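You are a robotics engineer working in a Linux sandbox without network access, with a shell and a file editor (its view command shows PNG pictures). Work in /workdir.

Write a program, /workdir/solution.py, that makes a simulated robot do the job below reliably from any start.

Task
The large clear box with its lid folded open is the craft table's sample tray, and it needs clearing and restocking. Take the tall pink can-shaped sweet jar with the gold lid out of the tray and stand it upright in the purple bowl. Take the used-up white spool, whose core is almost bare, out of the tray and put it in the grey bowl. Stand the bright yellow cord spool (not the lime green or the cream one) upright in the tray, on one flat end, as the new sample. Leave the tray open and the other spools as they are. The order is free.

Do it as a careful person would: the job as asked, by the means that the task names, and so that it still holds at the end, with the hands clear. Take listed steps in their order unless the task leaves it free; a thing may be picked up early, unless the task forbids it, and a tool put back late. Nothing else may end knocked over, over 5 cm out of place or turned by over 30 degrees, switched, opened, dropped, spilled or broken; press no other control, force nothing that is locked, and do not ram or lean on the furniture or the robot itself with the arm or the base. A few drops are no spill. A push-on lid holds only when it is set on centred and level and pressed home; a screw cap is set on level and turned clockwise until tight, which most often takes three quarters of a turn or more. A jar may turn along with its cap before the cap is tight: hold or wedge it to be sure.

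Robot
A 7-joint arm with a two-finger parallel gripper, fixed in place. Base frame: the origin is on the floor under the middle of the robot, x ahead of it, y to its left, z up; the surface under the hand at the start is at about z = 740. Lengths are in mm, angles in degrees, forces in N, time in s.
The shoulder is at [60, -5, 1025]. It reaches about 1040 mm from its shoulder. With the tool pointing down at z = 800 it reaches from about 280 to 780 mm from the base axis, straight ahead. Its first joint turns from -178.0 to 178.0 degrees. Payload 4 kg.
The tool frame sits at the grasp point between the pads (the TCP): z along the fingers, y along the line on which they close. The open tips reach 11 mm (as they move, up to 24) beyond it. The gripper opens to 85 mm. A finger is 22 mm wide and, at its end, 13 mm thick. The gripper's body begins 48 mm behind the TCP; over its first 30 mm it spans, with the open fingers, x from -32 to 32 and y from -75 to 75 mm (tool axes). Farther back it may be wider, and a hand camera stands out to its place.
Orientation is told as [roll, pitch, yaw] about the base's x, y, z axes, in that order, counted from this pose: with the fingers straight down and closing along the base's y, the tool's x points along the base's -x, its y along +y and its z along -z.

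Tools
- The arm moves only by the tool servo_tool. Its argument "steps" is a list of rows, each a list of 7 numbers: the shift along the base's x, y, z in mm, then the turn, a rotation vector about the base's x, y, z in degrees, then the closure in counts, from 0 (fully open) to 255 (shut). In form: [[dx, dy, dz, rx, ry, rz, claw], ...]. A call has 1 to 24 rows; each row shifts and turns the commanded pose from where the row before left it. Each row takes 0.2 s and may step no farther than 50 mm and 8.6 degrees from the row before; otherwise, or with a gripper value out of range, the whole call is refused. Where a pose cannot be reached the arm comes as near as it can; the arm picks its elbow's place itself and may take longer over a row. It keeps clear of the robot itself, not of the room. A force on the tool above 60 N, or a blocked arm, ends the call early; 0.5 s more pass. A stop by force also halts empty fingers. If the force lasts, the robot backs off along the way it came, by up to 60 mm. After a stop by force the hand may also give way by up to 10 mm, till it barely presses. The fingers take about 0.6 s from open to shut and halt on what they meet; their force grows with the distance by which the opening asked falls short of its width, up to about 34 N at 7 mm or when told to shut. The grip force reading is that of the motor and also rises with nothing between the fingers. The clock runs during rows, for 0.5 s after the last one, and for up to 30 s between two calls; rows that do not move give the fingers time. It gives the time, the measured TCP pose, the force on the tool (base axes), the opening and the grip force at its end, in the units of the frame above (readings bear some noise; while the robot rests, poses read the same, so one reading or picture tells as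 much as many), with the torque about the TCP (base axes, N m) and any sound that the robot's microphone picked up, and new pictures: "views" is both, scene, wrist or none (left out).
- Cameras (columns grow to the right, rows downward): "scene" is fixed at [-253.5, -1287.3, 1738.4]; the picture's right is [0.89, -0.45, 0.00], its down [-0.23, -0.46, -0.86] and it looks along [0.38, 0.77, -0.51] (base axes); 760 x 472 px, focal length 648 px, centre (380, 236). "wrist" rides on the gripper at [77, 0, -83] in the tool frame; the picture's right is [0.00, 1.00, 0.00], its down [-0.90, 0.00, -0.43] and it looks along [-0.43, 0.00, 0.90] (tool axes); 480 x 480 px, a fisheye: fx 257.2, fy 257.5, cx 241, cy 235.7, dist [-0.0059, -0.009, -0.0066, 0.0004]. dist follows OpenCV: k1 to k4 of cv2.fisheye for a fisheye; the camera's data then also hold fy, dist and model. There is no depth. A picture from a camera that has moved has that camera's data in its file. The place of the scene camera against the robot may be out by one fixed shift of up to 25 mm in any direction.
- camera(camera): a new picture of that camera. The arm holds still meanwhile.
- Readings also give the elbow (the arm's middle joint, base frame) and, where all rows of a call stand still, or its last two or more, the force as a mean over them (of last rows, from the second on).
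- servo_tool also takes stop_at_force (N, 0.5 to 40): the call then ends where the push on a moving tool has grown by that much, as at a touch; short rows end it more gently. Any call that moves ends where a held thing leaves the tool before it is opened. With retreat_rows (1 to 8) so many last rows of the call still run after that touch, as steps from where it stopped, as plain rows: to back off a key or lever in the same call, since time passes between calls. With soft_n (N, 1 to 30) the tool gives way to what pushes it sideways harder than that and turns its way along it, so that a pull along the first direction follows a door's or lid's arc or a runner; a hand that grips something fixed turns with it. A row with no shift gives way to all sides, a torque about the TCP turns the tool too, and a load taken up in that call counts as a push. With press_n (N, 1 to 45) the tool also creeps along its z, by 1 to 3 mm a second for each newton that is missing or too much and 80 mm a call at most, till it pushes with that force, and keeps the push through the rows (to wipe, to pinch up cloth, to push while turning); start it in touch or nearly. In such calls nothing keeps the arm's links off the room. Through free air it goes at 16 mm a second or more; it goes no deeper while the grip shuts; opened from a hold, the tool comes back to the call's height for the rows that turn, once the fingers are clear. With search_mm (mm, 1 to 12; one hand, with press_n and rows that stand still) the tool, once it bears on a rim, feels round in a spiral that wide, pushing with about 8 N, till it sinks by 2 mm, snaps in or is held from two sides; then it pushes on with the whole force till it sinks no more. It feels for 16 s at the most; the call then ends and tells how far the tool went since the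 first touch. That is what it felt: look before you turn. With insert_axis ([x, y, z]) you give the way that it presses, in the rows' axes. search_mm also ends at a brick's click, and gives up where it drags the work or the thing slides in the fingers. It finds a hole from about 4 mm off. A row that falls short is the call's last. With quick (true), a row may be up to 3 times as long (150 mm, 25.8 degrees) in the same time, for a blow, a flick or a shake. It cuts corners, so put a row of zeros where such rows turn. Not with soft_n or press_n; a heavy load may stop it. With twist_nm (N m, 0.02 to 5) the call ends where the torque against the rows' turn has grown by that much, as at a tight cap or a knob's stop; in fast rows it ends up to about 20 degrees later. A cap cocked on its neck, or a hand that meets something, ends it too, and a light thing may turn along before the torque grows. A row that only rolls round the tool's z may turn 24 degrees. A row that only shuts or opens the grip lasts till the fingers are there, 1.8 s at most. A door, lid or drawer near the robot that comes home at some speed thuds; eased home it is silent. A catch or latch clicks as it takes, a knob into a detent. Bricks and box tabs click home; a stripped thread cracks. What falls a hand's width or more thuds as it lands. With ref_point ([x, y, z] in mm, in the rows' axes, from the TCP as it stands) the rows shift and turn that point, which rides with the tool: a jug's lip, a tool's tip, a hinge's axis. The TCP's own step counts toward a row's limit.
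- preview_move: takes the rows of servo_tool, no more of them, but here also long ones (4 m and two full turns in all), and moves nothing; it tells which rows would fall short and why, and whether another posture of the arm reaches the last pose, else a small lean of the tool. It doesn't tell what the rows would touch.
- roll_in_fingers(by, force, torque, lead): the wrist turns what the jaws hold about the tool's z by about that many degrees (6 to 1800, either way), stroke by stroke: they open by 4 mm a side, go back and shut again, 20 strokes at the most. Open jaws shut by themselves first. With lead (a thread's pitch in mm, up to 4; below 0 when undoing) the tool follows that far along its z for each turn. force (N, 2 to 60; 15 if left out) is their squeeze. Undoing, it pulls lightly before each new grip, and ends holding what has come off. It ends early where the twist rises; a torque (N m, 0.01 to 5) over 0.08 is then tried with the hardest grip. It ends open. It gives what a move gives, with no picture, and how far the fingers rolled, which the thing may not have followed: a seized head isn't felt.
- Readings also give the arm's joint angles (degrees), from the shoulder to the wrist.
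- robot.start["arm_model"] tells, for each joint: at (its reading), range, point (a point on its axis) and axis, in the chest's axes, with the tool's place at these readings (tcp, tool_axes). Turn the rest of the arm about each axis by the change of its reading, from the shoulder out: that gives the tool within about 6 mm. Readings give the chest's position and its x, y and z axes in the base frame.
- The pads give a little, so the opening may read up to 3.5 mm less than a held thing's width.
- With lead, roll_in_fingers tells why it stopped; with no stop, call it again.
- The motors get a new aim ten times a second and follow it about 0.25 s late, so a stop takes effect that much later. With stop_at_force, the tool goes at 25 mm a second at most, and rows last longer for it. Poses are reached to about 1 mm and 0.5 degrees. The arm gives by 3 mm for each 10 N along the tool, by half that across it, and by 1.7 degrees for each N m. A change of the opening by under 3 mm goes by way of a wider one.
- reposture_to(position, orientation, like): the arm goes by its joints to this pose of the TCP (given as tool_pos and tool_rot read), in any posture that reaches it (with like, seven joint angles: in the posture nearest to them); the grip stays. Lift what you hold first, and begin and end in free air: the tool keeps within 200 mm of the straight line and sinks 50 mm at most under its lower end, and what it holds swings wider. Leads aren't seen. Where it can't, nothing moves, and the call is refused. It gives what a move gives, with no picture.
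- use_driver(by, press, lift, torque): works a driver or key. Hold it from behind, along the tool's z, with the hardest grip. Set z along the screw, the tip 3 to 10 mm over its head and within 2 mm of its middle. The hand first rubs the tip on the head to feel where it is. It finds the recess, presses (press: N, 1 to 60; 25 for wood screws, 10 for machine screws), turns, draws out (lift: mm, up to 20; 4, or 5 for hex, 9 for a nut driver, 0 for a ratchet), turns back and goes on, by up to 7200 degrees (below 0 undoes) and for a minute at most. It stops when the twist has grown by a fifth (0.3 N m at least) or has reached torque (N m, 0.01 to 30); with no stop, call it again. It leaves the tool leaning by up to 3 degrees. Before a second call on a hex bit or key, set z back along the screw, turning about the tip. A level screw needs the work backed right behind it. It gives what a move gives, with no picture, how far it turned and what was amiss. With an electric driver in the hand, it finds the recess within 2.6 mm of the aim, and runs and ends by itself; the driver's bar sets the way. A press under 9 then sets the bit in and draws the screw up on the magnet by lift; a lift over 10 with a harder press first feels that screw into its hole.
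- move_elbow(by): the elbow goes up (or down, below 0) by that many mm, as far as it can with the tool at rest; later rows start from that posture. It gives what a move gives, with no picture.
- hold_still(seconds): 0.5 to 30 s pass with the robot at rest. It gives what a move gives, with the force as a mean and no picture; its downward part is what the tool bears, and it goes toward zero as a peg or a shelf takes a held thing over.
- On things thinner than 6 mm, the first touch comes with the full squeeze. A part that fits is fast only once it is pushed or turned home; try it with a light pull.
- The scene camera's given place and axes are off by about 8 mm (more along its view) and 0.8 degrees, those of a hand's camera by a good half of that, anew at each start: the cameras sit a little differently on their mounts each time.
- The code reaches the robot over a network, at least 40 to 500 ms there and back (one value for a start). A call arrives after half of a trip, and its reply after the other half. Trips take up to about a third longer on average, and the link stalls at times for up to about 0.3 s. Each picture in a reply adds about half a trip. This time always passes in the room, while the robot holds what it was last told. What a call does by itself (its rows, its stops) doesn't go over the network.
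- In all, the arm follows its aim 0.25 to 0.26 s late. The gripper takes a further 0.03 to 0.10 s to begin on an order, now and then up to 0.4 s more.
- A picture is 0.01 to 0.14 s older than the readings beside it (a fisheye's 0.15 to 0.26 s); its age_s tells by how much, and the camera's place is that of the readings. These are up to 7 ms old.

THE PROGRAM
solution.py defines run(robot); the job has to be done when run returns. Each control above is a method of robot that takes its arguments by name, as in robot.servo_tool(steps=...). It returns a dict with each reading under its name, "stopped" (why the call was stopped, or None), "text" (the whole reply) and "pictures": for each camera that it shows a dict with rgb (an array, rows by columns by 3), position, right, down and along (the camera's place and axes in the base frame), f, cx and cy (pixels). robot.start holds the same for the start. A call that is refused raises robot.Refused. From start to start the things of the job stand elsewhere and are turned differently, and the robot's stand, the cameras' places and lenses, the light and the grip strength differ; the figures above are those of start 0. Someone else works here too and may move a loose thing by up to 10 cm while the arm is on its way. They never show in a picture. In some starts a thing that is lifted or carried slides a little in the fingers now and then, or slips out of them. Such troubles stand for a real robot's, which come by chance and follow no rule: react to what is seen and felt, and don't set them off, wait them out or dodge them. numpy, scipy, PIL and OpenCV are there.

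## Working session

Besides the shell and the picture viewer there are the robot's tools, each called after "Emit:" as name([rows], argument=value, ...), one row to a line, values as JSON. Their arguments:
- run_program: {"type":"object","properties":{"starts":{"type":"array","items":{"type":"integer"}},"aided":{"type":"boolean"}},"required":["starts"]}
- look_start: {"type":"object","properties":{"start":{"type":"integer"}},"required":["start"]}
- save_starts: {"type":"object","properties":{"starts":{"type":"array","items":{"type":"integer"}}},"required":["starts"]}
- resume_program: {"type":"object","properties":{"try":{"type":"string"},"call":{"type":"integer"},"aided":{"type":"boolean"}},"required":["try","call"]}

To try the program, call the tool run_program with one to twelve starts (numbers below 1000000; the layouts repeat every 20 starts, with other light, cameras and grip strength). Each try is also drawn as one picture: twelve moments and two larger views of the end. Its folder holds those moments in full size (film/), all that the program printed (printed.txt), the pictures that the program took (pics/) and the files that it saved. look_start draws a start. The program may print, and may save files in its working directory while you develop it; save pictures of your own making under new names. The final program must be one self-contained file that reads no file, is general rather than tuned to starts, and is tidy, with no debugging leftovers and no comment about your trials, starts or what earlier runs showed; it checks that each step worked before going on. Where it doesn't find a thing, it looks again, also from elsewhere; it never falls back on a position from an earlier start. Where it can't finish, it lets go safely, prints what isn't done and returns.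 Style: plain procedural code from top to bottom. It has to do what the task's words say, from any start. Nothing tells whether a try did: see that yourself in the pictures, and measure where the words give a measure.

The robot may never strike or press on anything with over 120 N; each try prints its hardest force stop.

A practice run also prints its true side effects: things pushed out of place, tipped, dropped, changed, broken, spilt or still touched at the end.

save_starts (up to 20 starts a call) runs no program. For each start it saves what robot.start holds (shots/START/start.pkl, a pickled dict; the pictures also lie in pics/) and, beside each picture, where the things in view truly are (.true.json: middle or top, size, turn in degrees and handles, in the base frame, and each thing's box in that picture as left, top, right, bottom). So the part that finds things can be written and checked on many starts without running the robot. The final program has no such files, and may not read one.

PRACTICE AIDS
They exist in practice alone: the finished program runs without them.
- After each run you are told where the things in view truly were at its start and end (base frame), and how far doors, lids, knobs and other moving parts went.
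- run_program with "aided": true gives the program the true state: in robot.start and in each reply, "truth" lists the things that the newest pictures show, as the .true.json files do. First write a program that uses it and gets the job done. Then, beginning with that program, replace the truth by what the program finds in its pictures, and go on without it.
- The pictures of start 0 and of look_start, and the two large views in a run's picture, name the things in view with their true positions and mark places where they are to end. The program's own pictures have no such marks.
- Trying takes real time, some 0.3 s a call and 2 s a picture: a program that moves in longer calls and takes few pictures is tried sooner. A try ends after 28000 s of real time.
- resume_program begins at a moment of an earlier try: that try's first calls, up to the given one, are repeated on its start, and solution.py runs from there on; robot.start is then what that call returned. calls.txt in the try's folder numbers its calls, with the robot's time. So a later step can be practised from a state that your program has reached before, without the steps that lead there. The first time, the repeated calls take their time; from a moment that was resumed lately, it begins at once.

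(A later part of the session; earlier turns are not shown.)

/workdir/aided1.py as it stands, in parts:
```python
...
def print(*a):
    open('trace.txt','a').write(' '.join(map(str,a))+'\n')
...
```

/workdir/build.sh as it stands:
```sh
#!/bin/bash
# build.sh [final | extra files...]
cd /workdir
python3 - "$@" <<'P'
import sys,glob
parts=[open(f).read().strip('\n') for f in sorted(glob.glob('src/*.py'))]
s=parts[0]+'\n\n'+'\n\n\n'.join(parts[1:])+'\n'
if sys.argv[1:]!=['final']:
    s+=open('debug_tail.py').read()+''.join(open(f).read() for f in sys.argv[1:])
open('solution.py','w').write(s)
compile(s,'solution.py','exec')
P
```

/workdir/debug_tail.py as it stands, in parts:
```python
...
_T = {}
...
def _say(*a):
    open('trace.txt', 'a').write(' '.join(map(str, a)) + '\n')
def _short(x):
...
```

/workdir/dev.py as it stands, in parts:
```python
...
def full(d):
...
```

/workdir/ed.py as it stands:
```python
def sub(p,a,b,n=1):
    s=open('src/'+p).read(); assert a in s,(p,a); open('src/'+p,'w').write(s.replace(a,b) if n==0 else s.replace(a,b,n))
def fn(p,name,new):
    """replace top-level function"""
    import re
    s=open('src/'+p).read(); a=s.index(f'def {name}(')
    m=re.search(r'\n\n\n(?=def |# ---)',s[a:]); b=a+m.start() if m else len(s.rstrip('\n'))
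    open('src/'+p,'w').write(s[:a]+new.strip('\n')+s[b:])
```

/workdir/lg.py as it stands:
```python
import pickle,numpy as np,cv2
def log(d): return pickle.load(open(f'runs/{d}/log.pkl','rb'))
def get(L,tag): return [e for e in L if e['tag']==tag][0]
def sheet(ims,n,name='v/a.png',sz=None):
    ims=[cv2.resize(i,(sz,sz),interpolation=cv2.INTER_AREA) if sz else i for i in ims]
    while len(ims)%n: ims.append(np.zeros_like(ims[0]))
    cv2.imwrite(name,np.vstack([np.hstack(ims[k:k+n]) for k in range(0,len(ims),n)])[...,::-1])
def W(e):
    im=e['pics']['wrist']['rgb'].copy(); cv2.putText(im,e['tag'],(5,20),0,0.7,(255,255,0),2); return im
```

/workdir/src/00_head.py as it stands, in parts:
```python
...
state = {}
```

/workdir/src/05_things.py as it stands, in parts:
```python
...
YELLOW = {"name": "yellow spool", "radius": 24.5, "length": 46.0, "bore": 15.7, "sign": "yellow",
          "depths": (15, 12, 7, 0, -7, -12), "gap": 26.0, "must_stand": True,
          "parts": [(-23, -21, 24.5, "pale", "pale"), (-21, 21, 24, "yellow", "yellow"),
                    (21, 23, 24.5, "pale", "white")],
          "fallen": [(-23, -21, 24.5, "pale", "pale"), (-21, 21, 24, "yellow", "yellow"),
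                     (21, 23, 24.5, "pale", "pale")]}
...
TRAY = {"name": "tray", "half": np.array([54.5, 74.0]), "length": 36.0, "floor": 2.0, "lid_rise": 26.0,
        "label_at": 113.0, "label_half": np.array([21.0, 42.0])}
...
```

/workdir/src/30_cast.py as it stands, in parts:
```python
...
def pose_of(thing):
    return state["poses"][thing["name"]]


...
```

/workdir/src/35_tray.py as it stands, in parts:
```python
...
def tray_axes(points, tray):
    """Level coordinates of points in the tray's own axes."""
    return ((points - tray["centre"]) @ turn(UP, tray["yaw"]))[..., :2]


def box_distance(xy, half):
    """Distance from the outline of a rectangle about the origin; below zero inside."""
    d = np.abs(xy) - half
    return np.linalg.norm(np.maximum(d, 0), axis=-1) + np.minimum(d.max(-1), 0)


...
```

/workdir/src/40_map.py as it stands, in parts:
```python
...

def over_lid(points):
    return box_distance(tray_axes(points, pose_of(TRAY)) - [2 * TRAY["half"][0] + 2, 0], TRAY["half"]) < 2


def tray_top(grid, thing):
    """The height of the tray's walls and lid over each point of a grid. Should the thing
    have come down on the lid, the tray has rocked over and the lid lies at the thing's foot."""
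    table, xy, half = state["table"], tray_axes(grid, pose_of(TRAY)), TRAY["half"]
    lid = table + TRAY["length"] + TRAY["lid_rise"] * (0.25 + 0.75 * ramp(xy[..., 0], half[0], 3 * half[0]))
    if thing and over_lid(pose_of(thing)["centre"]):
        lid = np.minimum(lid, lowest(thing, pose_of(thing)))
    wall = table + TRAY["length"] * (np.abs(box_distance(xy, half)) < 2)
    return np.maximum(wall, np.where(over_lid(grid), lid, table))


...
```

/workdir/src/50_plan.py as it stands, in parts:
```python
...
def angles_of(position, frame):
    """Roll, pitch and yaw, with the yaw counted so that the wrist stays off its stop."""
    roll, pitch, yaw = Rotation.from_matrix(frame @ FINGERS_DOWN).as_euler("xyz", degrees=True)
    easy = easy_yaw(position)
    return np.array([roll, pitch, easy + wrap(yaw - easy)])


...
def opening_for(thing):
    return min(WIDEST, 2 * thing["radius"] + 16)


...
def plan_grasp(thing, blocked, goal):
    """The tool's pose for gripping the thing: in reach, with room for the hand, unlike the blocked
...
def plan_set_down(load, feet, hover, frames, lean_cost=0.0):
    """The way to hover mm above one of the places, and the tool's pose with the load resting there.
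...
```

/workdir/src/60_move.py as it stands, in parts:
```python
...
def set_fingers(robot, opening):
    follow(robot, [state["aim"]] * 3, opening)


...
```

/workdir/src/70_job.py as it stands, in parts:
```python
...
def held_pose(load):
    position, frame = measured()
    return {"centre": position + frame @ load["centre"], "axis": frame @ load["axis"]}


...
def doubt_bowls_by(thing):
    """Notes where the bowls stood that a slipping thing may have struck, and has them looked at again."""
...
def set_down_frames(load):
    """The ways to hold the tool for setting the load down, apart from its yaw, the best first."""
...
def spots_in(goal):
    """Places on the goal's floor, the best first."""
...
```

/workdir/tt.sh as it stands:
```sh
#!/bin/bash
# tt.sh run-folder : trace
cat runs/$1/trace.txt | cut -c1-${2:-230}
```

Emit:
run_program(starts=[2,3,4,5], aided=true)

```text
start 2: the program ran to its end; ended at 355 s after 84 calls; force stops 0; side effects: none; picture: runs/029_start2/film.png
truly, at the start (base frame, mm): sealed fruit drop jar middle [320.0, 93.0, 807.0], turned -90.0 degrees; kit bowl middle [393.0, 454.0, 765.0], turned -16.0 degrees; used-up cord spool middle [320.0, 17.0, 765.0], turned -90.0 degrees; slop bowl middle [271.0, -229.0, 770.0], turned -87.0 degrees; cord spool middle [882.0, 165.0, 808.0], turned -90.0 degrees; card box middle [320.0, 60.0, 758.0], turned -90.0 degrees; card box lid middle [432.0, 60.0, 783.0], turned to 170.0 degrees (shut 0.0, open 170.0)
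truly, at the end (base frame, mm): sealed fruit drop jar middle [392.0, 452.0, 809.0], turned -90.0 degrees; kit bowl middle [393.0, 454.0, 765.0], turned -16.0 degrees; used-up cord spool middle [272.0, -228.0, 767.0], turned -90.0 degrees; slop bowl middle [271.0, -229.0, 770.0], turned -87.0 degrees; cord spool middle [330.0, 61.0, 765.0], turned -156.0 degrees; card box middle [327.0, 64.0, 758.0], turned -94.0 degrees
truly, parts that move: card box lid turns from 0 (shut) to 170 (open) degrees: 170 at the start, 170 to 170 on the way, 170 at the end; second jig outer clip lever turns from -2 (shut) to 24 (open) degrees: -2 at the start, -2 to -2 on the way, -2 at the end; second jig sliding post slides from 0 (shut) to 140 (open) mm: 0 at the start, 0 to 0 on the way, 0 at the end; second jig inner clip lever turns from -2 (shut) to 24 (open) degrees: -2 at the start, -2 to -2 on the way, -2 at the end; second jig wing nut turns from 0 (shut) to 180 (open) degrees: 0 at the start, 0 to 0 on the way, 0 at the end; first jig outer clip lever turns from -2 (shut) to 24 (open) degrees: -2 at the start, -2 to -2 on the way, -2 at the end; first jig sliding post slides from 0 (shut) to 140 (open) mm: 0 at the start, 0 to 0 on the way, 0 at the end; red pliers arm turns from 0 (shut) to 10 (open) degrees: -0 at the start, -0 to -0 on the way, -0 at the end
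Done: the tray is cleared and restocked.

start 3: the program ran to its end; ended at 388 s after 98 calls; force stops 0; side effects: none; picture: runs/029_start3/film.png
truly, at the start (base frame, mm): sealed fruit drop jar middle [320.0, 93.0, 807.0], turned -90.0 degrees; kit bowl middle [395.0, 560.0, 765.0], turned -107.0 degrees; used-up cord spool middle [320.0, 17.0, 765.0], turned -90.0 degrees; slop bowl middle [331.0, -315.0, 770.0], turned 100.0 degrees; cord spool middle [882.0, 165.0, 808.0], turned -90.0 degrees; card box middle [320.0, 60.0, 758.0], turned -90.0 degrees; second jig outer clip lever middle [595.0, -10.0, 829.0], turned to -2.0 degrees (shut -2.0, open 24.0); letter clip middle [612.0, -5.0, 839.0], turned 15.0 degrees; card box lid middle [432.0, 60.0, 783.0], turned to 170.0 degrees (shut 0.0, open 170.0); workshop card middle [600.0, -260.0, 740.0], turned -85.0 degrees; bracelet jig middle [696.0, 18.0, 784.0], turned 15.0 degrees; second jig sliding post middle [727.0, 27.0, 784.0], slid to 0.0 (shut 0.0, open 140.0); rubber stamp middle [730.0, -270.0, 775.0], turned -84.0 degrees
truly, at the end (base frame, mm): sealed fruit drop jar middle [395.0, 558.0, 809.0], turned -90.0 degrees; kit bowl middle [395.0, 560.0, 765.0], turned -107.0 degrees; used-up cord spool middle [334.0, -315.0, 767.0], turned -85.0 degrees; slop bowl middle [331.0, -315.0, 770.0], turned 100.0 degrees; cord spool middle [329.0, 64.0, 765.0], turned -160.0 degrees; card box middle [328.0, 65.0, 758.0], turned -94.0 degrees; workshop card middle [585.0, -400.0, 740.0], turned -97.0 degrees; workshop card middle [600.0, -260.0, 740.0], turned -85.0 degrees
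truly, parts that move: second jig outer clip lever turns from -2 (shut) to 24 (open) degrees: -2 at the start, -2 to -2 on the way, -2 at the end; card box lid turns from 0 (shut) to 170 (open) degrees: 170 at the start, 170 to 170 on the way, 170 at the end; second jig sliding post slides from 0 (shut) to 140 (open) mm: 0 at the start, 0 to 0 on the way, 0 at the end; second jig inner clip lever turns from -2 (shut) to 24 (open) degrees: -2 at the start, -2 to -2 on the way, -2 at the end; second jig wing nut turns from 0 (shut) to 180 (open) degrees: 0 at the start, 0 to 0 on the way, 0 at the end; first jig outer clip lever turns from -2 (shut) to 24 (open) degrees: -2 at the start, -2 to -2 on the way, -2 at the end; first jig sliding post slides from 0 (shut) to 140 (open) mm: 0 at the start, 0 to 0 on the way, 0 at the end; red pliers arm turns from 0 (shut) to 10 (open) degrees: -0 at the start, -0 to -0 on the way, -0 at the end
Done: the tray is cleared and restocked.

start 4: the program ran to its end; ended at 446 s after 78 calls; force stops 0; side effects: card box was pushed out of place; spool yellow was dropped, not set down; picture: runs/029_start4/film.png
truly, at the start (base frame, mm): sealed fruit drop jar middle [320.0, 93.0, 807.0], turned -90.0 degrees; kit bowl middle [357.0, 293.0, 765.0], turned 173.0 degrees; used-up cord spool middle [320.0, 17.0, 765.0], turned -90.0 degrees; slop bowl middle [378.0, -194.0, 770.0], turned 45.0 degrees; cord spool middle [882.0, 165.0, 808.0], turned -90.0 degrees; card box middle [320.0, 60.0, 758.0], turned -90.0 degrees; second jig outer clip lever middle [595.0, -10.0, 829.0], turned to -2.0 degrees (shut -2.0, open 24.0); letter clip middle [612.0, -5.0, 839.0], turned 15.0 degrees; card box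 lid middle [432.0, 60.0, 783.0], turned to 170.0 degrees (shut 0.0, open 170.0); workshop card middle [600.0, -260.0, 740.0], turned -85.0 degrees; bracelet jig middle [696.0, 18.0, 784.0], turned 15.0 degrees; second jig sliding post middle [727.0, 27.0, 784.0], slid to 0.0 (shut 0.0, open 140.0); rubber stamp middle [730.0, -270.0, 775.0], turned -84.0 degrees; second jig inner clip lever middle [781.0, 41.0, 829.0], turned to -2.0 degrees (shut -2.0, open 24.0); letter clip middle [798.0, 45.0, 839.0], turned 15.0 degrees; workshop card middle [585.0, -400.0, 740.0], turned -97.0 degrees
truly, at the end (base frame, mm): sealed fruit drop jar middle [356.0, 293.0, 809.0], turned -94.0 degrees; kit bowl middle [357.0, 293.0, 765.0], turned 173.0 degrees; used-up cord spool middle [377.0, -194.0, 767.0], turned -78.0 degrees; slop bowl middle [378.0, -194.0, 770.0], turned 45.0 degrees; cord spool middle [506.0, 97.0, 766.0], turned -136.0 degrees; card box middle [329.0, 59.0, 780.0], turned -89.0 degrees; workshop card middle [600.0, -260.0, 740.0], turned -85.0 degrees; workshop card middle [585.0, -400.0, 740.0], turned -97.0 degrees; second jig outer clip lever middle [595.0, -10.0, 829.0], turned to -2.0 degrees (shut -2.0, open 24.0); card box lid middle [441.0, 61.0, 755.0], turned to 170.0 degrees (shut 0.0, open 170.0); letter clip middle [612.0, -5.0, 839.0], turned 15.0 degrees; spare clip lever middle [591.0, -528.0, 752.0], turned to -35.0 degrees (shut -35.0, open 24.0); letter clip middle [597.0, -539.0, 762.0], turned -65.0 degrees
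truly, parts that move: second jig outer clip lever turns from -2 (shut) to 24 (open) degrees: -2 at the start, -2 to -2 on the way, -2 at the end; card box lid turns from 0 (shut) to 170 (open) degrees: 170 at the start, 170 to 170 on the way, 170 at the end; second jig sliding post slides from 0 (shut) to 140 (open) mm: 0 at the start, 0 to 0 on the way, 0 at the end; second jig inner clip lever turns from -2 (shut) to 24 (open) degrees: -2 at the start, -2 to -2 on the way, -2 at the end; second jig wing nut turns from 0 (shut) to 180 (open) degrees: 0 at the start, 0 to 0 on the way, 0 at the end; first jig outer clip lever turns from -2 (shut) to 24 (open) degrees: -2 at the start, -2 to -2 on the way, -2 at the end; first jig sliding post slides from 0 (shut) to 140 (open) mm: 0 at the start, 0 to 0 on the way, 0 at the end; red pliers arm turns from 0 (shut) to 10 (open) degrees: -0 at the start, -0 to -0 on the way, -0 at the end
Not done: the yellow spool is not in the tray as asked.

start 5: the program ran to its end; ended at 336 s after 80 calls; force stops 0; side effects: none; picture: runs/029_start5/film.png
truly, at the start (base frame, mm): sealed fruit drop jar middle [320.0, 93.0, 807.0], turned -90.0 degrees; kit bowl middle [389.0, 385.0, 765.0], turned -163.0 degrees; used-up cord spool middle [320.0, 17.0, 765.0], turned -90.0 degrees; slop bowl middle [397.0, -132.0, 770.0], turned -100.0 degrees; cord spool middle [882.0, 165.0, 808.0], turned -90.0 degrees; card box middle [320.0, 60.0, 758.0], turned -90.0 degrees; second jig outer clip lever middle [595.0, -10.0, 829.0], turned to -2.0 degrees (shut -2.0, open 24.0); letter clip middle [612.0, -5.0, 839.0], turned 15.0 degrees; workshop card middle [600.0, -260.0, 740.0], turned -85.0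 degrees; card box lid middle [432.0, 60.0, 783.0], turned to 170.0 degrees (shut 0.0, open 170.0); bracelet jig middle [696.0, 18.0, 784.0], turned 15.0 degrees; workshop card middle [585.0, -400.0, 740.0], turned -97.0 degrees; rubber stamp middle [730.0, -270.0, 775.0], turned -84.0 degrees; second jig sliding post middle [727.0, 27.0, 784.0], slid to 0.0 (shut 0.0, open 140.0); second jig inner clip lever middle [781.0, 41.0, 829.0], turned to -2.0 degrees (shut -2.0, open 24.0); pencil middle [690.0, -410.0, 744.0], turned -82.0 degrees
truly, at the end (base frame, mm): sealed fruit drop jar middle [389.0, 385.0, 809.0], turned -90.0 degrees; kit bowl middle [389.0, 385.0, 765.0], turned -163.0 degrees; used-up cord spool middle [397.0, -129.0, 767.0], turned -90.0 degrees; slop bowl middle [397.0, -132.0, 770.0], turned -100.0 degrees; cord spool middle [331.0, 63.0, 765.0], turned 142.0 degrees; card box middle [332.0, 65.0, 758.0], turned -92.0 degrees; card box lid middle [444.0, 60.0, 783.0], turned to 170.0 degrees (shut 0.0, open 170.0); workshop card middle [600.0, -260.0, 740.0], turned -85.0 degrees; second jig outer clip lever middle [595.0, -10.0, 829.0], turned to -2.0 degrees (shut -2.0, open 24.0); letter clip middle [612.0, -5.0, 839.0], turned 15.0 degrees; workshop card middle [585.0, -400.0, 740.0], turned -97.0 degrees; rubber stamp middle [730.0, -270.0, 775.0], turned -84.0 degrees; bracelet jig middle [696.0, 18.0, 784.0], turned 15.0 degrees; pencil middle [690.0, -410.0, 744.0], turned -82.0 degrees
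truly, parts that move: second jig outer clip lever turns from -2 (shut) to 24 (open) degrees: -2 at the start, -2 to -2 on the way, -2 at the end; card box lid turns from 0 (shut) to 170 (open) degrees: 170 at the start, 170 to 170 on the way, 170 at the end; second jig sliding post slides from 0 (shut) to 140 (open) mm: 0 at the start, 0 to 0 on the way, 0 at the end; second jig inner clip lever turns from -2 (shut) to 24 (open) degrees: -2 at the start, -2 to -2 on the way, -2 at the end; second jig wing nut turns from 0 (shut) to 180 (open) degrees: 0 at the start, 0 to 0 on the way, 0 at the end; first jig outer clip lever turns from -2 (shut) to 24 (open) degrees: -2 at the start, -2 to -2 on the way, -2 at the end; first jig sliding post slides from 0 (shut) to 140 (open) mm: 0 at the start, 0 to 0 on the way, 0 at the end; red pliers arm turns from 0 (shut) to 10 (open) degrees: -0 at the start, -0 to -0 on the way, -0 at the end
Done: the tray is cleared and restocked.
```

```bash
cd /workdir && ./tt.sh 029_start4 170 | sed -n '/DROP/,$p' | head -80; for r in 2 3 5; do echo == $r; ./tt.sh 029_start$r 150 | sed -n '/DROP/,$p' | head -24; done
```

```text
  DROP [140,32]
#52  460,93,864 0,30,134 g65    |cord 506,97,766 t7 |card 329,59,780 t25
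#53  460,93,864 0,30,134 g0   
#54  460,93,933 0,30,134 g0   
#55  460,92,1003 0,30,134 g0   
#56 repos 426,177,1003 0,0,-167 g0   
#57  424,177,968 0,0,-167 g0   
#58P  424,177,938 0,0,-167 g85   
#59P  466,2,938 0,0,-167 g85   
  find yellow -> {[508,97,769] UP 0.63}  [12s]
  find tray -> {1.50 1.04 [335,58,761]}  
  plan_grasp yellow tray -> None  [7s]
  is_in yellow tray -> False  
  plan_grasp yellow tray -> None  [7s]
  pick yellow tray -> None  [7s]
#60P  496,3,938 0,4,-168 g85   
#61P  456,179,938 0,4,-167 g85   
  find yellow -> {[507,97,768] UP 0.58}  [4s]
  find tray -> {2.50 1.26 [336,58,761]}  
  plan_grasp yellow tray -> None  [7s]
  is_in yellow tray -> False  
  plan_grasp yellow tray -> None  [7s]
  pick yellow tray -> None  [7s]
#62P  457,179,938 0,4,-168 g85   
#63P  494,3,937 0,4,-168 g85   
  find yellow -> {[507,97,769] UP 0.57}  [5s]
  find tray -> {2.50 1.20 [336,58,761]}  
  plan_grasp yellow tray -> None  [7s]
  is_in yellow tray -> False  
  plan_grasp yellow tray -> None  [7s]
  pick yellow tray -> None  [7s]
#64P  494,3,937 0,4,-168 g85   
#65P  455,178,938 0,4,-167 g85   
  find yellow -> {[506,98,766] [0.15,-0.06,0.99] 0.63}  [5s]
  find tray -> {2.50 1.22 [336,58,761]}  
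  plan_grasp yellow tray -> None  
  is_in yellow tray -> False  
  plan_grasp yellow tray -> None  
  pick yellow tray -> None  
#66P  455,178,939 0,4,-168 g85   
#67P  495,4,940 0,4,-168 g85   
  find yellow -> {[508,97,768] UP 0.58}  [5s]
  find tray -> {2.50 1.24 [336,58,761]}  
  plan_grasp yellow tray -> None  [7s]
  is_in yellow tray -> False  
  plan_grasp yellow tray -> None  [7s]
  pick yellow tray -> None  [7s]
#68P  496,3,940 0,4,-168 g85   
#69P  458,178,938 0,4,-168 g85   
  find yellow -> {[507,97,768] UP 0.57}  [4s]
  find tray -> {3.00 1.43 [336,58,761]}  
  plan_grasp yellow tray -> None  [7s]
  is_in yellow tray -> False  
  plan_grasp yellow tray -> None  [6s]
  pick yellow tray -> None  [6s]
#70P  457,178,938 0,4,-168 g85   
#71P  495,3,938 0,4,-168 g85   
  find yellow -> {[507,97,769] UP 0.58}  [5s]
  find tray -> {2.50 1.27 [336,58,761]}  
  plan_grasp yellow tray -> None  [7s]
  is_in yellow tray -> False  
  plan_grasp yellow tray -> None  [7s]
  pick yellow tray -> None  [7s]
#72P  495,3,938 0,4,-168 g85   
#73P  457,178,938 0,4,-168 g85   
  find yellow -> {[508,97,768] UP 0.57}  [5s]
  find tray -> {2.50 1.28 [336,58,761]}  
  is_in yellow tray -> False  
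  move_into yellow tray -> False  [188s]
#74P  408,217,938 0,0,-135 g85   
#75P  280,344,937 0,0,-135 g85   
  find sweet -> {[356,293,811] UP 0.81}  
  find purple -> {[357,293,769] UP 0.94}  
  is_in sweet purple -> True  
  move_into sweet purple -> True  
#76P  410,-110,938 0,0,149 g85   
#77P  316,-262,937 0,0,148 g85   
  find used-up -> {[377,-194,770] UP 0.92}  
  find grey -> {[378,-194,774] UP 0.96}  
  is_in used-up grey -> True  
== 2
  DROP [95,18]
#57  414,78,862 0,30,128 g65    |cord 477,89,771 t15 |card 332,60,780 t25
#58  414,78,862 0,30,128 g0   
#59  415,78,931 0,30,128 g0   
#60  418,76,1006 0,30,128 g0   
#61 repos 419,-12,1004 0,0,-168 g0   
#62  418,-12,969 0,0,-168 g0   
#63P  418,-12,942 0,0,-168 g85   
#64P  378,162,941 0,0,-167 g85   
  find yellow -> {[476,88,774] [0.26,-0.0,0.97] 0.83}  [4s]
  find tray -> {0.00 0.93 [336,58,762]}  
  plan_grasp yellow tray -> {([478,88,782],rpy[0, 0, 180]) [0.26,-0.0,0.97]}  
  is_in yellow tray -> False  
  plan_grasp yellow tray -> {([478,88,782],rpy[0, 0, 180]) [0.26,-0.0,0.97]}  
#65P  477,88,843 0,0,-180 g65   
#66P  478,89,782 0,0,-180 g65   
#67  478,89,782 0,0,-180 g49   
  pick yellow tray -> {[-3,0,8] [0.26,-0.0,-0.96]}  
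  plan_set_down  -> {([336,58,778],rpy[0, 15, 130]) 126.05}  
#68P  477,88,810 0,0,-180 g49    |cord 476,88,798 t15 |card 326,61,769 t12
  check_load  -> None {[-3,0,8] [0.26,-0.0,-0.96]} 
  plan_set_down  -> {([336,58,778],rpy[0, 15, 130]) 127.50}  
#69P  477,89,836 0,0,-180 g49    |cord 476,89,825 t15 |card 327,64,758 t0
  plan_set_down  -> {([336,58,778],rpy[0, 15, 130]) 130.24}  
== 3
  DROP [141,32]
#70  461,91,860 0,30,135 g65    |cord 473,97,771 t15 |card 329,59,780 t25
#71  461,91,860 0,30,135 g0   
#72  461,91,931 0,30,135 g0   
#73  461,91,999 0,30,135 g0   
#74 repos 426,176,1001 0,0,-167 g0   
#75  427,175,966 0,0,-167 g0   
#76P  427,176,936 0,0,-167 g85   
#77P  467,-1,937 0,0,-167 g85   
  find yellow -> {[472,97,772] [0.26,0.01,0.97] 0.85}  [4s]
  find tray -> {2.50 1.17 [334,57,760]}  
  plan_grasp yellow tray -> {([474,97,779],rpy[0, 0, -179]) [0.26,0.01,0.97]}  
  is_in yellow tray -> False  
  plan_grasp yellow tray -> {([474,97,779],rpy[0, 0, -179]) [0.26,0.01,0.97]}  
#78P  476,97,840 0,0,-179 g65   
#79P  474,97,779 0,0,-179 g65   
#80  474,97,780 0,0,-179 g49   
  pick yellow tray -> {[-2,0,8] [0.25,0.0,-0.97]}  
  plan_set_down  -> {([334,57,775],rpy[0, 15, 121]) 126.20}  
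#81P  475,96,806 0,0,-179 g49    |cord 472,96,782 t8 |card 327,60,775 t19
  check_load  -> None {[-5,0,24] [0.14,0.0,-0.99]} 
  plan_set_down  -> {([335,56,791],rpy[0, 8, 151]) 127.65}  
#82P  475,96,833 0,0,-179 g49    |cord 472,96,808 t8 |card 326,63,763 t6
  plan_set_down  -> {([335,56,791],rpy[0, 8, 151]) 129.59}  
== 5
  DROP [98,22]
#54  416,81,861 0,30,128 g65    |cord 478,93,771 t15 |card 333,60,780 t25
#55  416,81,861 0,30,128 g0   
#56  416,81,930 0,30,128 g0   
#57  416,79,1003 0,30,128 g0   
#58 repos 421,-9,1004 0,0,-167 g0   
#59  420,-9,969 0,0,-167 g0   
#60P  421,-9,940 0,0,-167 g85   
#61P  383,167,938 0,0,-167 g85   
  find yellow -> {[479,93,777] [0.26,-0.0,0.97] 0.84}  [4s]
  find tray -> {0.00 0.93 [337,59,762]}  
  plan_grasp yellow tray -> {([481,93,784],rpy[0, 0, 180]) [0.26,-0.0,0.97]}  
  is_in yellow tray -> False  
  plan_grasp yellow tray -> {([481,93,784],rpy[0, 0, 180]) [0.26,-0.0,0.97]}  
#62P  480,93,846 0,0,180 g65   
#63P  480,92,784 0,0,180 g65   
#64  480,93,784 0,0,180 g48   
  pick yellow tray -> {[-2,0,8] [0.26,-0.0,-0.97]}  
  plan_set_down  -> {([337,59,777],rpy[0, 15, 130]) 126.06}  
#65P  480,94,810 0,0,180 g48    |cord 479,94,796 t15 |card 329,61,770 t13
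  check_load  -> None {[-2,0,8] [0.26,-0.0,-0.97]} 
  plan_set_down  -> {([337,59,777],rpy[0, 15, 130]) 127.49}  
#66P  480,94,836 0,0,180 g48    |cord 478,94,822 t15 |card 332,65,758 t0
  plan_set_down  -> {([337,59,777],rpy[0, 15, 130]) 130.22}  
```

```bash
cd /workdir && python3 - <<'E'
from ed import *
sub('40_map.py','''def over_lid(points):
    return box_distance(tray_axes(points, pose_of(TRAY)) - [2 * TRAY["half"][0] + 2, 0], TRAY["half"]) < 2
''','''def lid_distance(points):
    return box_distance(tray_axes(points, pose_of(TRAY)) - [2 * TRAY["half"][0] + 2, 0], TRAY["half"])
''')
sub('40_map.py','''if thing and over_lid(pose_of(thing)["centre"]):''','''if thing and lid_distance(pose_of(thing)["centre"]) < 0.7 * thing["radius"]:''')
sub('40_map.py','''np.where(over_lid(grid), lid, table)''','''np.where(lid_distance(grid) < 2, lid, table)''')
E
./build.sh; ./tt.sh 029_start4 60 | sed -n '/#5[0-4]/p'
```

```text
#50P  505,103,864 0,30,139 g49    |cord 506,102,852 t0
#51P  460,93,864 0,30,134 g49    |cord 461,92,852 t0
#52  460,93,864 0,30,134 g65    |cord 506,97,766 t7 |card 32
#53  460,93,864 0,30,134 g0   
#54  460,93,933 0,30,134 g0   
```

Emit:
resume_program(try="029_start4", call=55, aided=true)

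```text
start 4: the program crashed; ended at 221 s after 0 calls; force stops 0; side effects: card box was pushed out of place; spool yellow was dropped, not set down; picture: runs/030_start4/film.png
truly, at the start (base frame, mm): sealed fruit drop jar middle [320.0, 93.0, 807.0], turned -90.0 degrees; kit bowl middle [357.0, 293.0, 765.0], turned 173.0 degrees; used-up cord spool middle [320.0, 17.0, 765.0], turned -90.0 degrees; slop bowl middle [378.0, -194.0, 770.0], turned 45.0 degrees; cord spool middle [882.0, 165.0, 808.0], turned -90.0 degrees; card box middle [320.0, 60.0, 758.0], turned -90.0 degrees; second jig outer clip lever middle [595.0, -10.0, 829.0], turned to -2.0 degrees (shut -2.0, open 24.0); letter clip middle [612.0, -5.0, 839.0], turned 15.0 degrees; card box lid middle [432.0, 60.0, 783.0], turned to 170.0 degrees (shut 0.0, open 170.0); workshop card middle [600.0, -260.0, 740.0], turned -85.0 degrees; bracelet jig middle [696.0, 18.0, 784.0], turned 15.0 degrees; second jig sliding post middle [727.0, 27.0, 784.0], slid to 0.0 (shut 0.0, open 140.0); rubber stamp middle [730.0, -270.0, 775.0], turned -84.0 degrees; second jig inner clip lever middle [781.0, 41.0, 829.0], turned to -2.0 degrees (shut -2.0, open 24.0); letter clip middle [798.0, 45.0, 839.0], turned 15.0 degrees; workshop card middle [585.0, -400.0, 740.0], turned -97.0 degrees
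truly, at the end (base frame, mm): sealed fruit drop jar middle [356.0, 293.0, 809.0], turned -94.0 degrees; kit bowl middle [357.0, 293.0, 765.0], turned 173.0 degrees; used-up cord spool middle [377.0, -194.0, 767.0], turned -80.0 degrees; slop bowl middle [378.0, -194.0, 770.0], turned 45.0 degrees; cord spool middle [472.0, 101.0, 771.0], turned -146.0 degrees; card box middle [328.0, 59.0, 780.0], turned -89.0 degrees; second jig outer clip lever middle [595.0, -10.0, 829.0], turned to -2.0 degrees (shut -2.0, open 24.0); card box lid middle [440.0, 62.0, 755.0], turned to 170.0 degrees (shut 0.0, open 170.0); letter clip middle [612.0, -5.0, 839.0], turned 15.0 degrees; bracelet jig middle [696.0, 18.0, 784.0], turned 15.0 degrees; second jig sliding post middle [727.0, 27.0, 784.0], slid to 0.0 (shut 0.0, open 140.0); complex bracelet instruction sheet middle [670.0, 198.0, 740.0]; simple bracelet instruction sheet middle [670.0, 201.0, 740.0]; second jig inner clip lever middle [781.0, 41.0, 829.0], turned to -2.0 degrees (shut -2.0, open 24.0); second jig wing nut middle [755.0, 34.0, 787.0], turned to 0.0 degrees (shut 0.0, open 180.0); braid bracelet instruction sheet middle [673.0, 254.0, 741.0]
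truly, parts that move: second jig outer clip lever turns from -2 (shut) to 24 (open) degrees: -2 at the start, -2 to -2 on the way, -2 at the end; card box lid turns from 0 (shut) to 170 (open) degrees: 170 at the start, 170 to 170 on the way, 170 at the end; second jig sliding post slides from 0 (shut) to 140 (open) mm: 0 at the start, 0 to 0 on the way, 0 at the end; second jig inner clip lever turns from -2 (shut) to 24 (open) degrees: -2 at the start, -2 to -2 on the way, -2 at the end; first jig outer clip lever turns from -2 (shut) to 24 (open) degrees: -2 at the start, -2 to -2 on the way, -2 at the end; first jig sliding post slides from 0 (shut) to 140 (open) mm: 0 at the start, 0 to 0 on the way, 0 at the end; red pliers arm turns from 0 (shut) to 10 (open) degrees: -0 at the start, -0 to -0 on the way, -0 at the end; spare clip lever turns from -35 (shut) to 24 (open) degrees: -35 at the start, -35 to -35 on the way, -35 at the end
Traceback (most recent call last):
  File "solution.py", line 1521, in run
    try: (_TEST if '_TEST' in globals() else _run)(_Proxy(robot))
         ~~~~~~~~~~~~~~~~~~~~~~~~~~~~~~~~~~~~~~~~~^^^^^^^^^^^^^^^
  File "solution.py", line 1442, in run
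    survey(robot)
    ~~~~~~^^^^^^^
  File "solution.py", line 1131, in survey
    views = [read_view(robot.start["pictures"]["wrist"])]
                       ~~~~~~~~~~~~~~~~~~~~~~~^^^^^^^^^
KeyError: 'wrist'
```

```bash
cd /workdir && cat > t20.py <<'E'
from dev import *
np.set_printoptions(precision=1,suppress=True)
upto=full('029_start4')
for tag in (59,65):
    V=upto(tag);print(pose_of(YELLOW),pose_of(TRAY))
    g=plan_grasp(YELLOW,[],TRAY);print(g and (g['pose'][0],angles_of(*g['pose'])))
    if g:
        p,f=g['pose'];state['aim']=(p,f);state['reading']=dict(state['reading'],finger_gap=49.)
        load=dict(thing=YELLOW,centre=f.T@(pose_of(YELLOW)['centre']-p),axis=f.T@pose_of(YELLOW)['axis'])
        s=plan_set_down(load,spots_in(TRAY),60,set_down_frames(load));print(s and [w[0] for w in s['way']])
E
python3 t20.py
```

```text
{'centre': array([508.,  97., 769.]), 'axis': array([0., 0., 1.]), 'match': 0.63} {'centre': array([335.,  58., 761.]), 'yaw': 1.5, 'match': 1.04}
(array([508.,  97., 777.]), array([  0.,   0., 192.]))
[array([508.,  97., 790.]), array([508.,  97., 803.]), array([508.,  97., 803.]), array([486.4,  92.1, 803. ]), array([464.8,  87.2, 813.5]), array([443.1,  82.4, 827. ]), array([421.5,  77.5, 836. ]), array([399.9,  72.6, 836. ]), array([378.2,  67.8, 836. ]), array([356.6,  62.9, 836. ]), array([335.,  58., 836.])]
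{'centre': array([506.,  98., 766.]), 'axis': array([ 0.1, -0.1,  1. ]), 'match': 0.63} {'centre': array([336.,  58., 761.]), 'yaw': 2.5, 'match': 1.22}
(array([507.2,  97.5, 773.9]), array([  0. ,   0. , 158.2]))
[array([507.2,  97.5, 788.7]), array([507.2,  97.5, 803.5]), array([507.2,  97.5, 803.5]), array([485.8,  92.6, 803.3]), array([464.4,  87.6, 816.1]), array([443. ,  82.7, 829.6]), array([421.6,  77.8, 835.9]), array([400.2,  72.8, 837.1]), array([378.8,  67.9, 837.1]), array([357.4,  62.9, 836.7]), array([336.,  58., 836.])]
```

```bash
cd /workdir && cat > h_drop.py <<'E'

_carry = carry
def carry(robot, load, way):
    ok = _carry(robot, load, way)
    thing = load["thing"]
    rng = _T.setdefault("rng", np.random.default_rng(int(abs(sum(robot.start["tool_pos"])) * 10)))
    if ok and "drop" + thing["name"] not in _T and rng.random() < {"sweet jar": 0.12, "used-up spool": 0.2, "yellow spool": 0.13}[thing["name"]]:
        _T["drop" + thing["name"]] = 1
        _say('  DROP', thing["name"], _short(held_pose(load)["centre"]))
        set_fingers(robot, opening_for(thing))
        set_fingers(robot, 0)
        doubt_bowls_by(thing)
        return False
    return ok
E
./build.sh h_drop.py
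```

```text
(no output)
```

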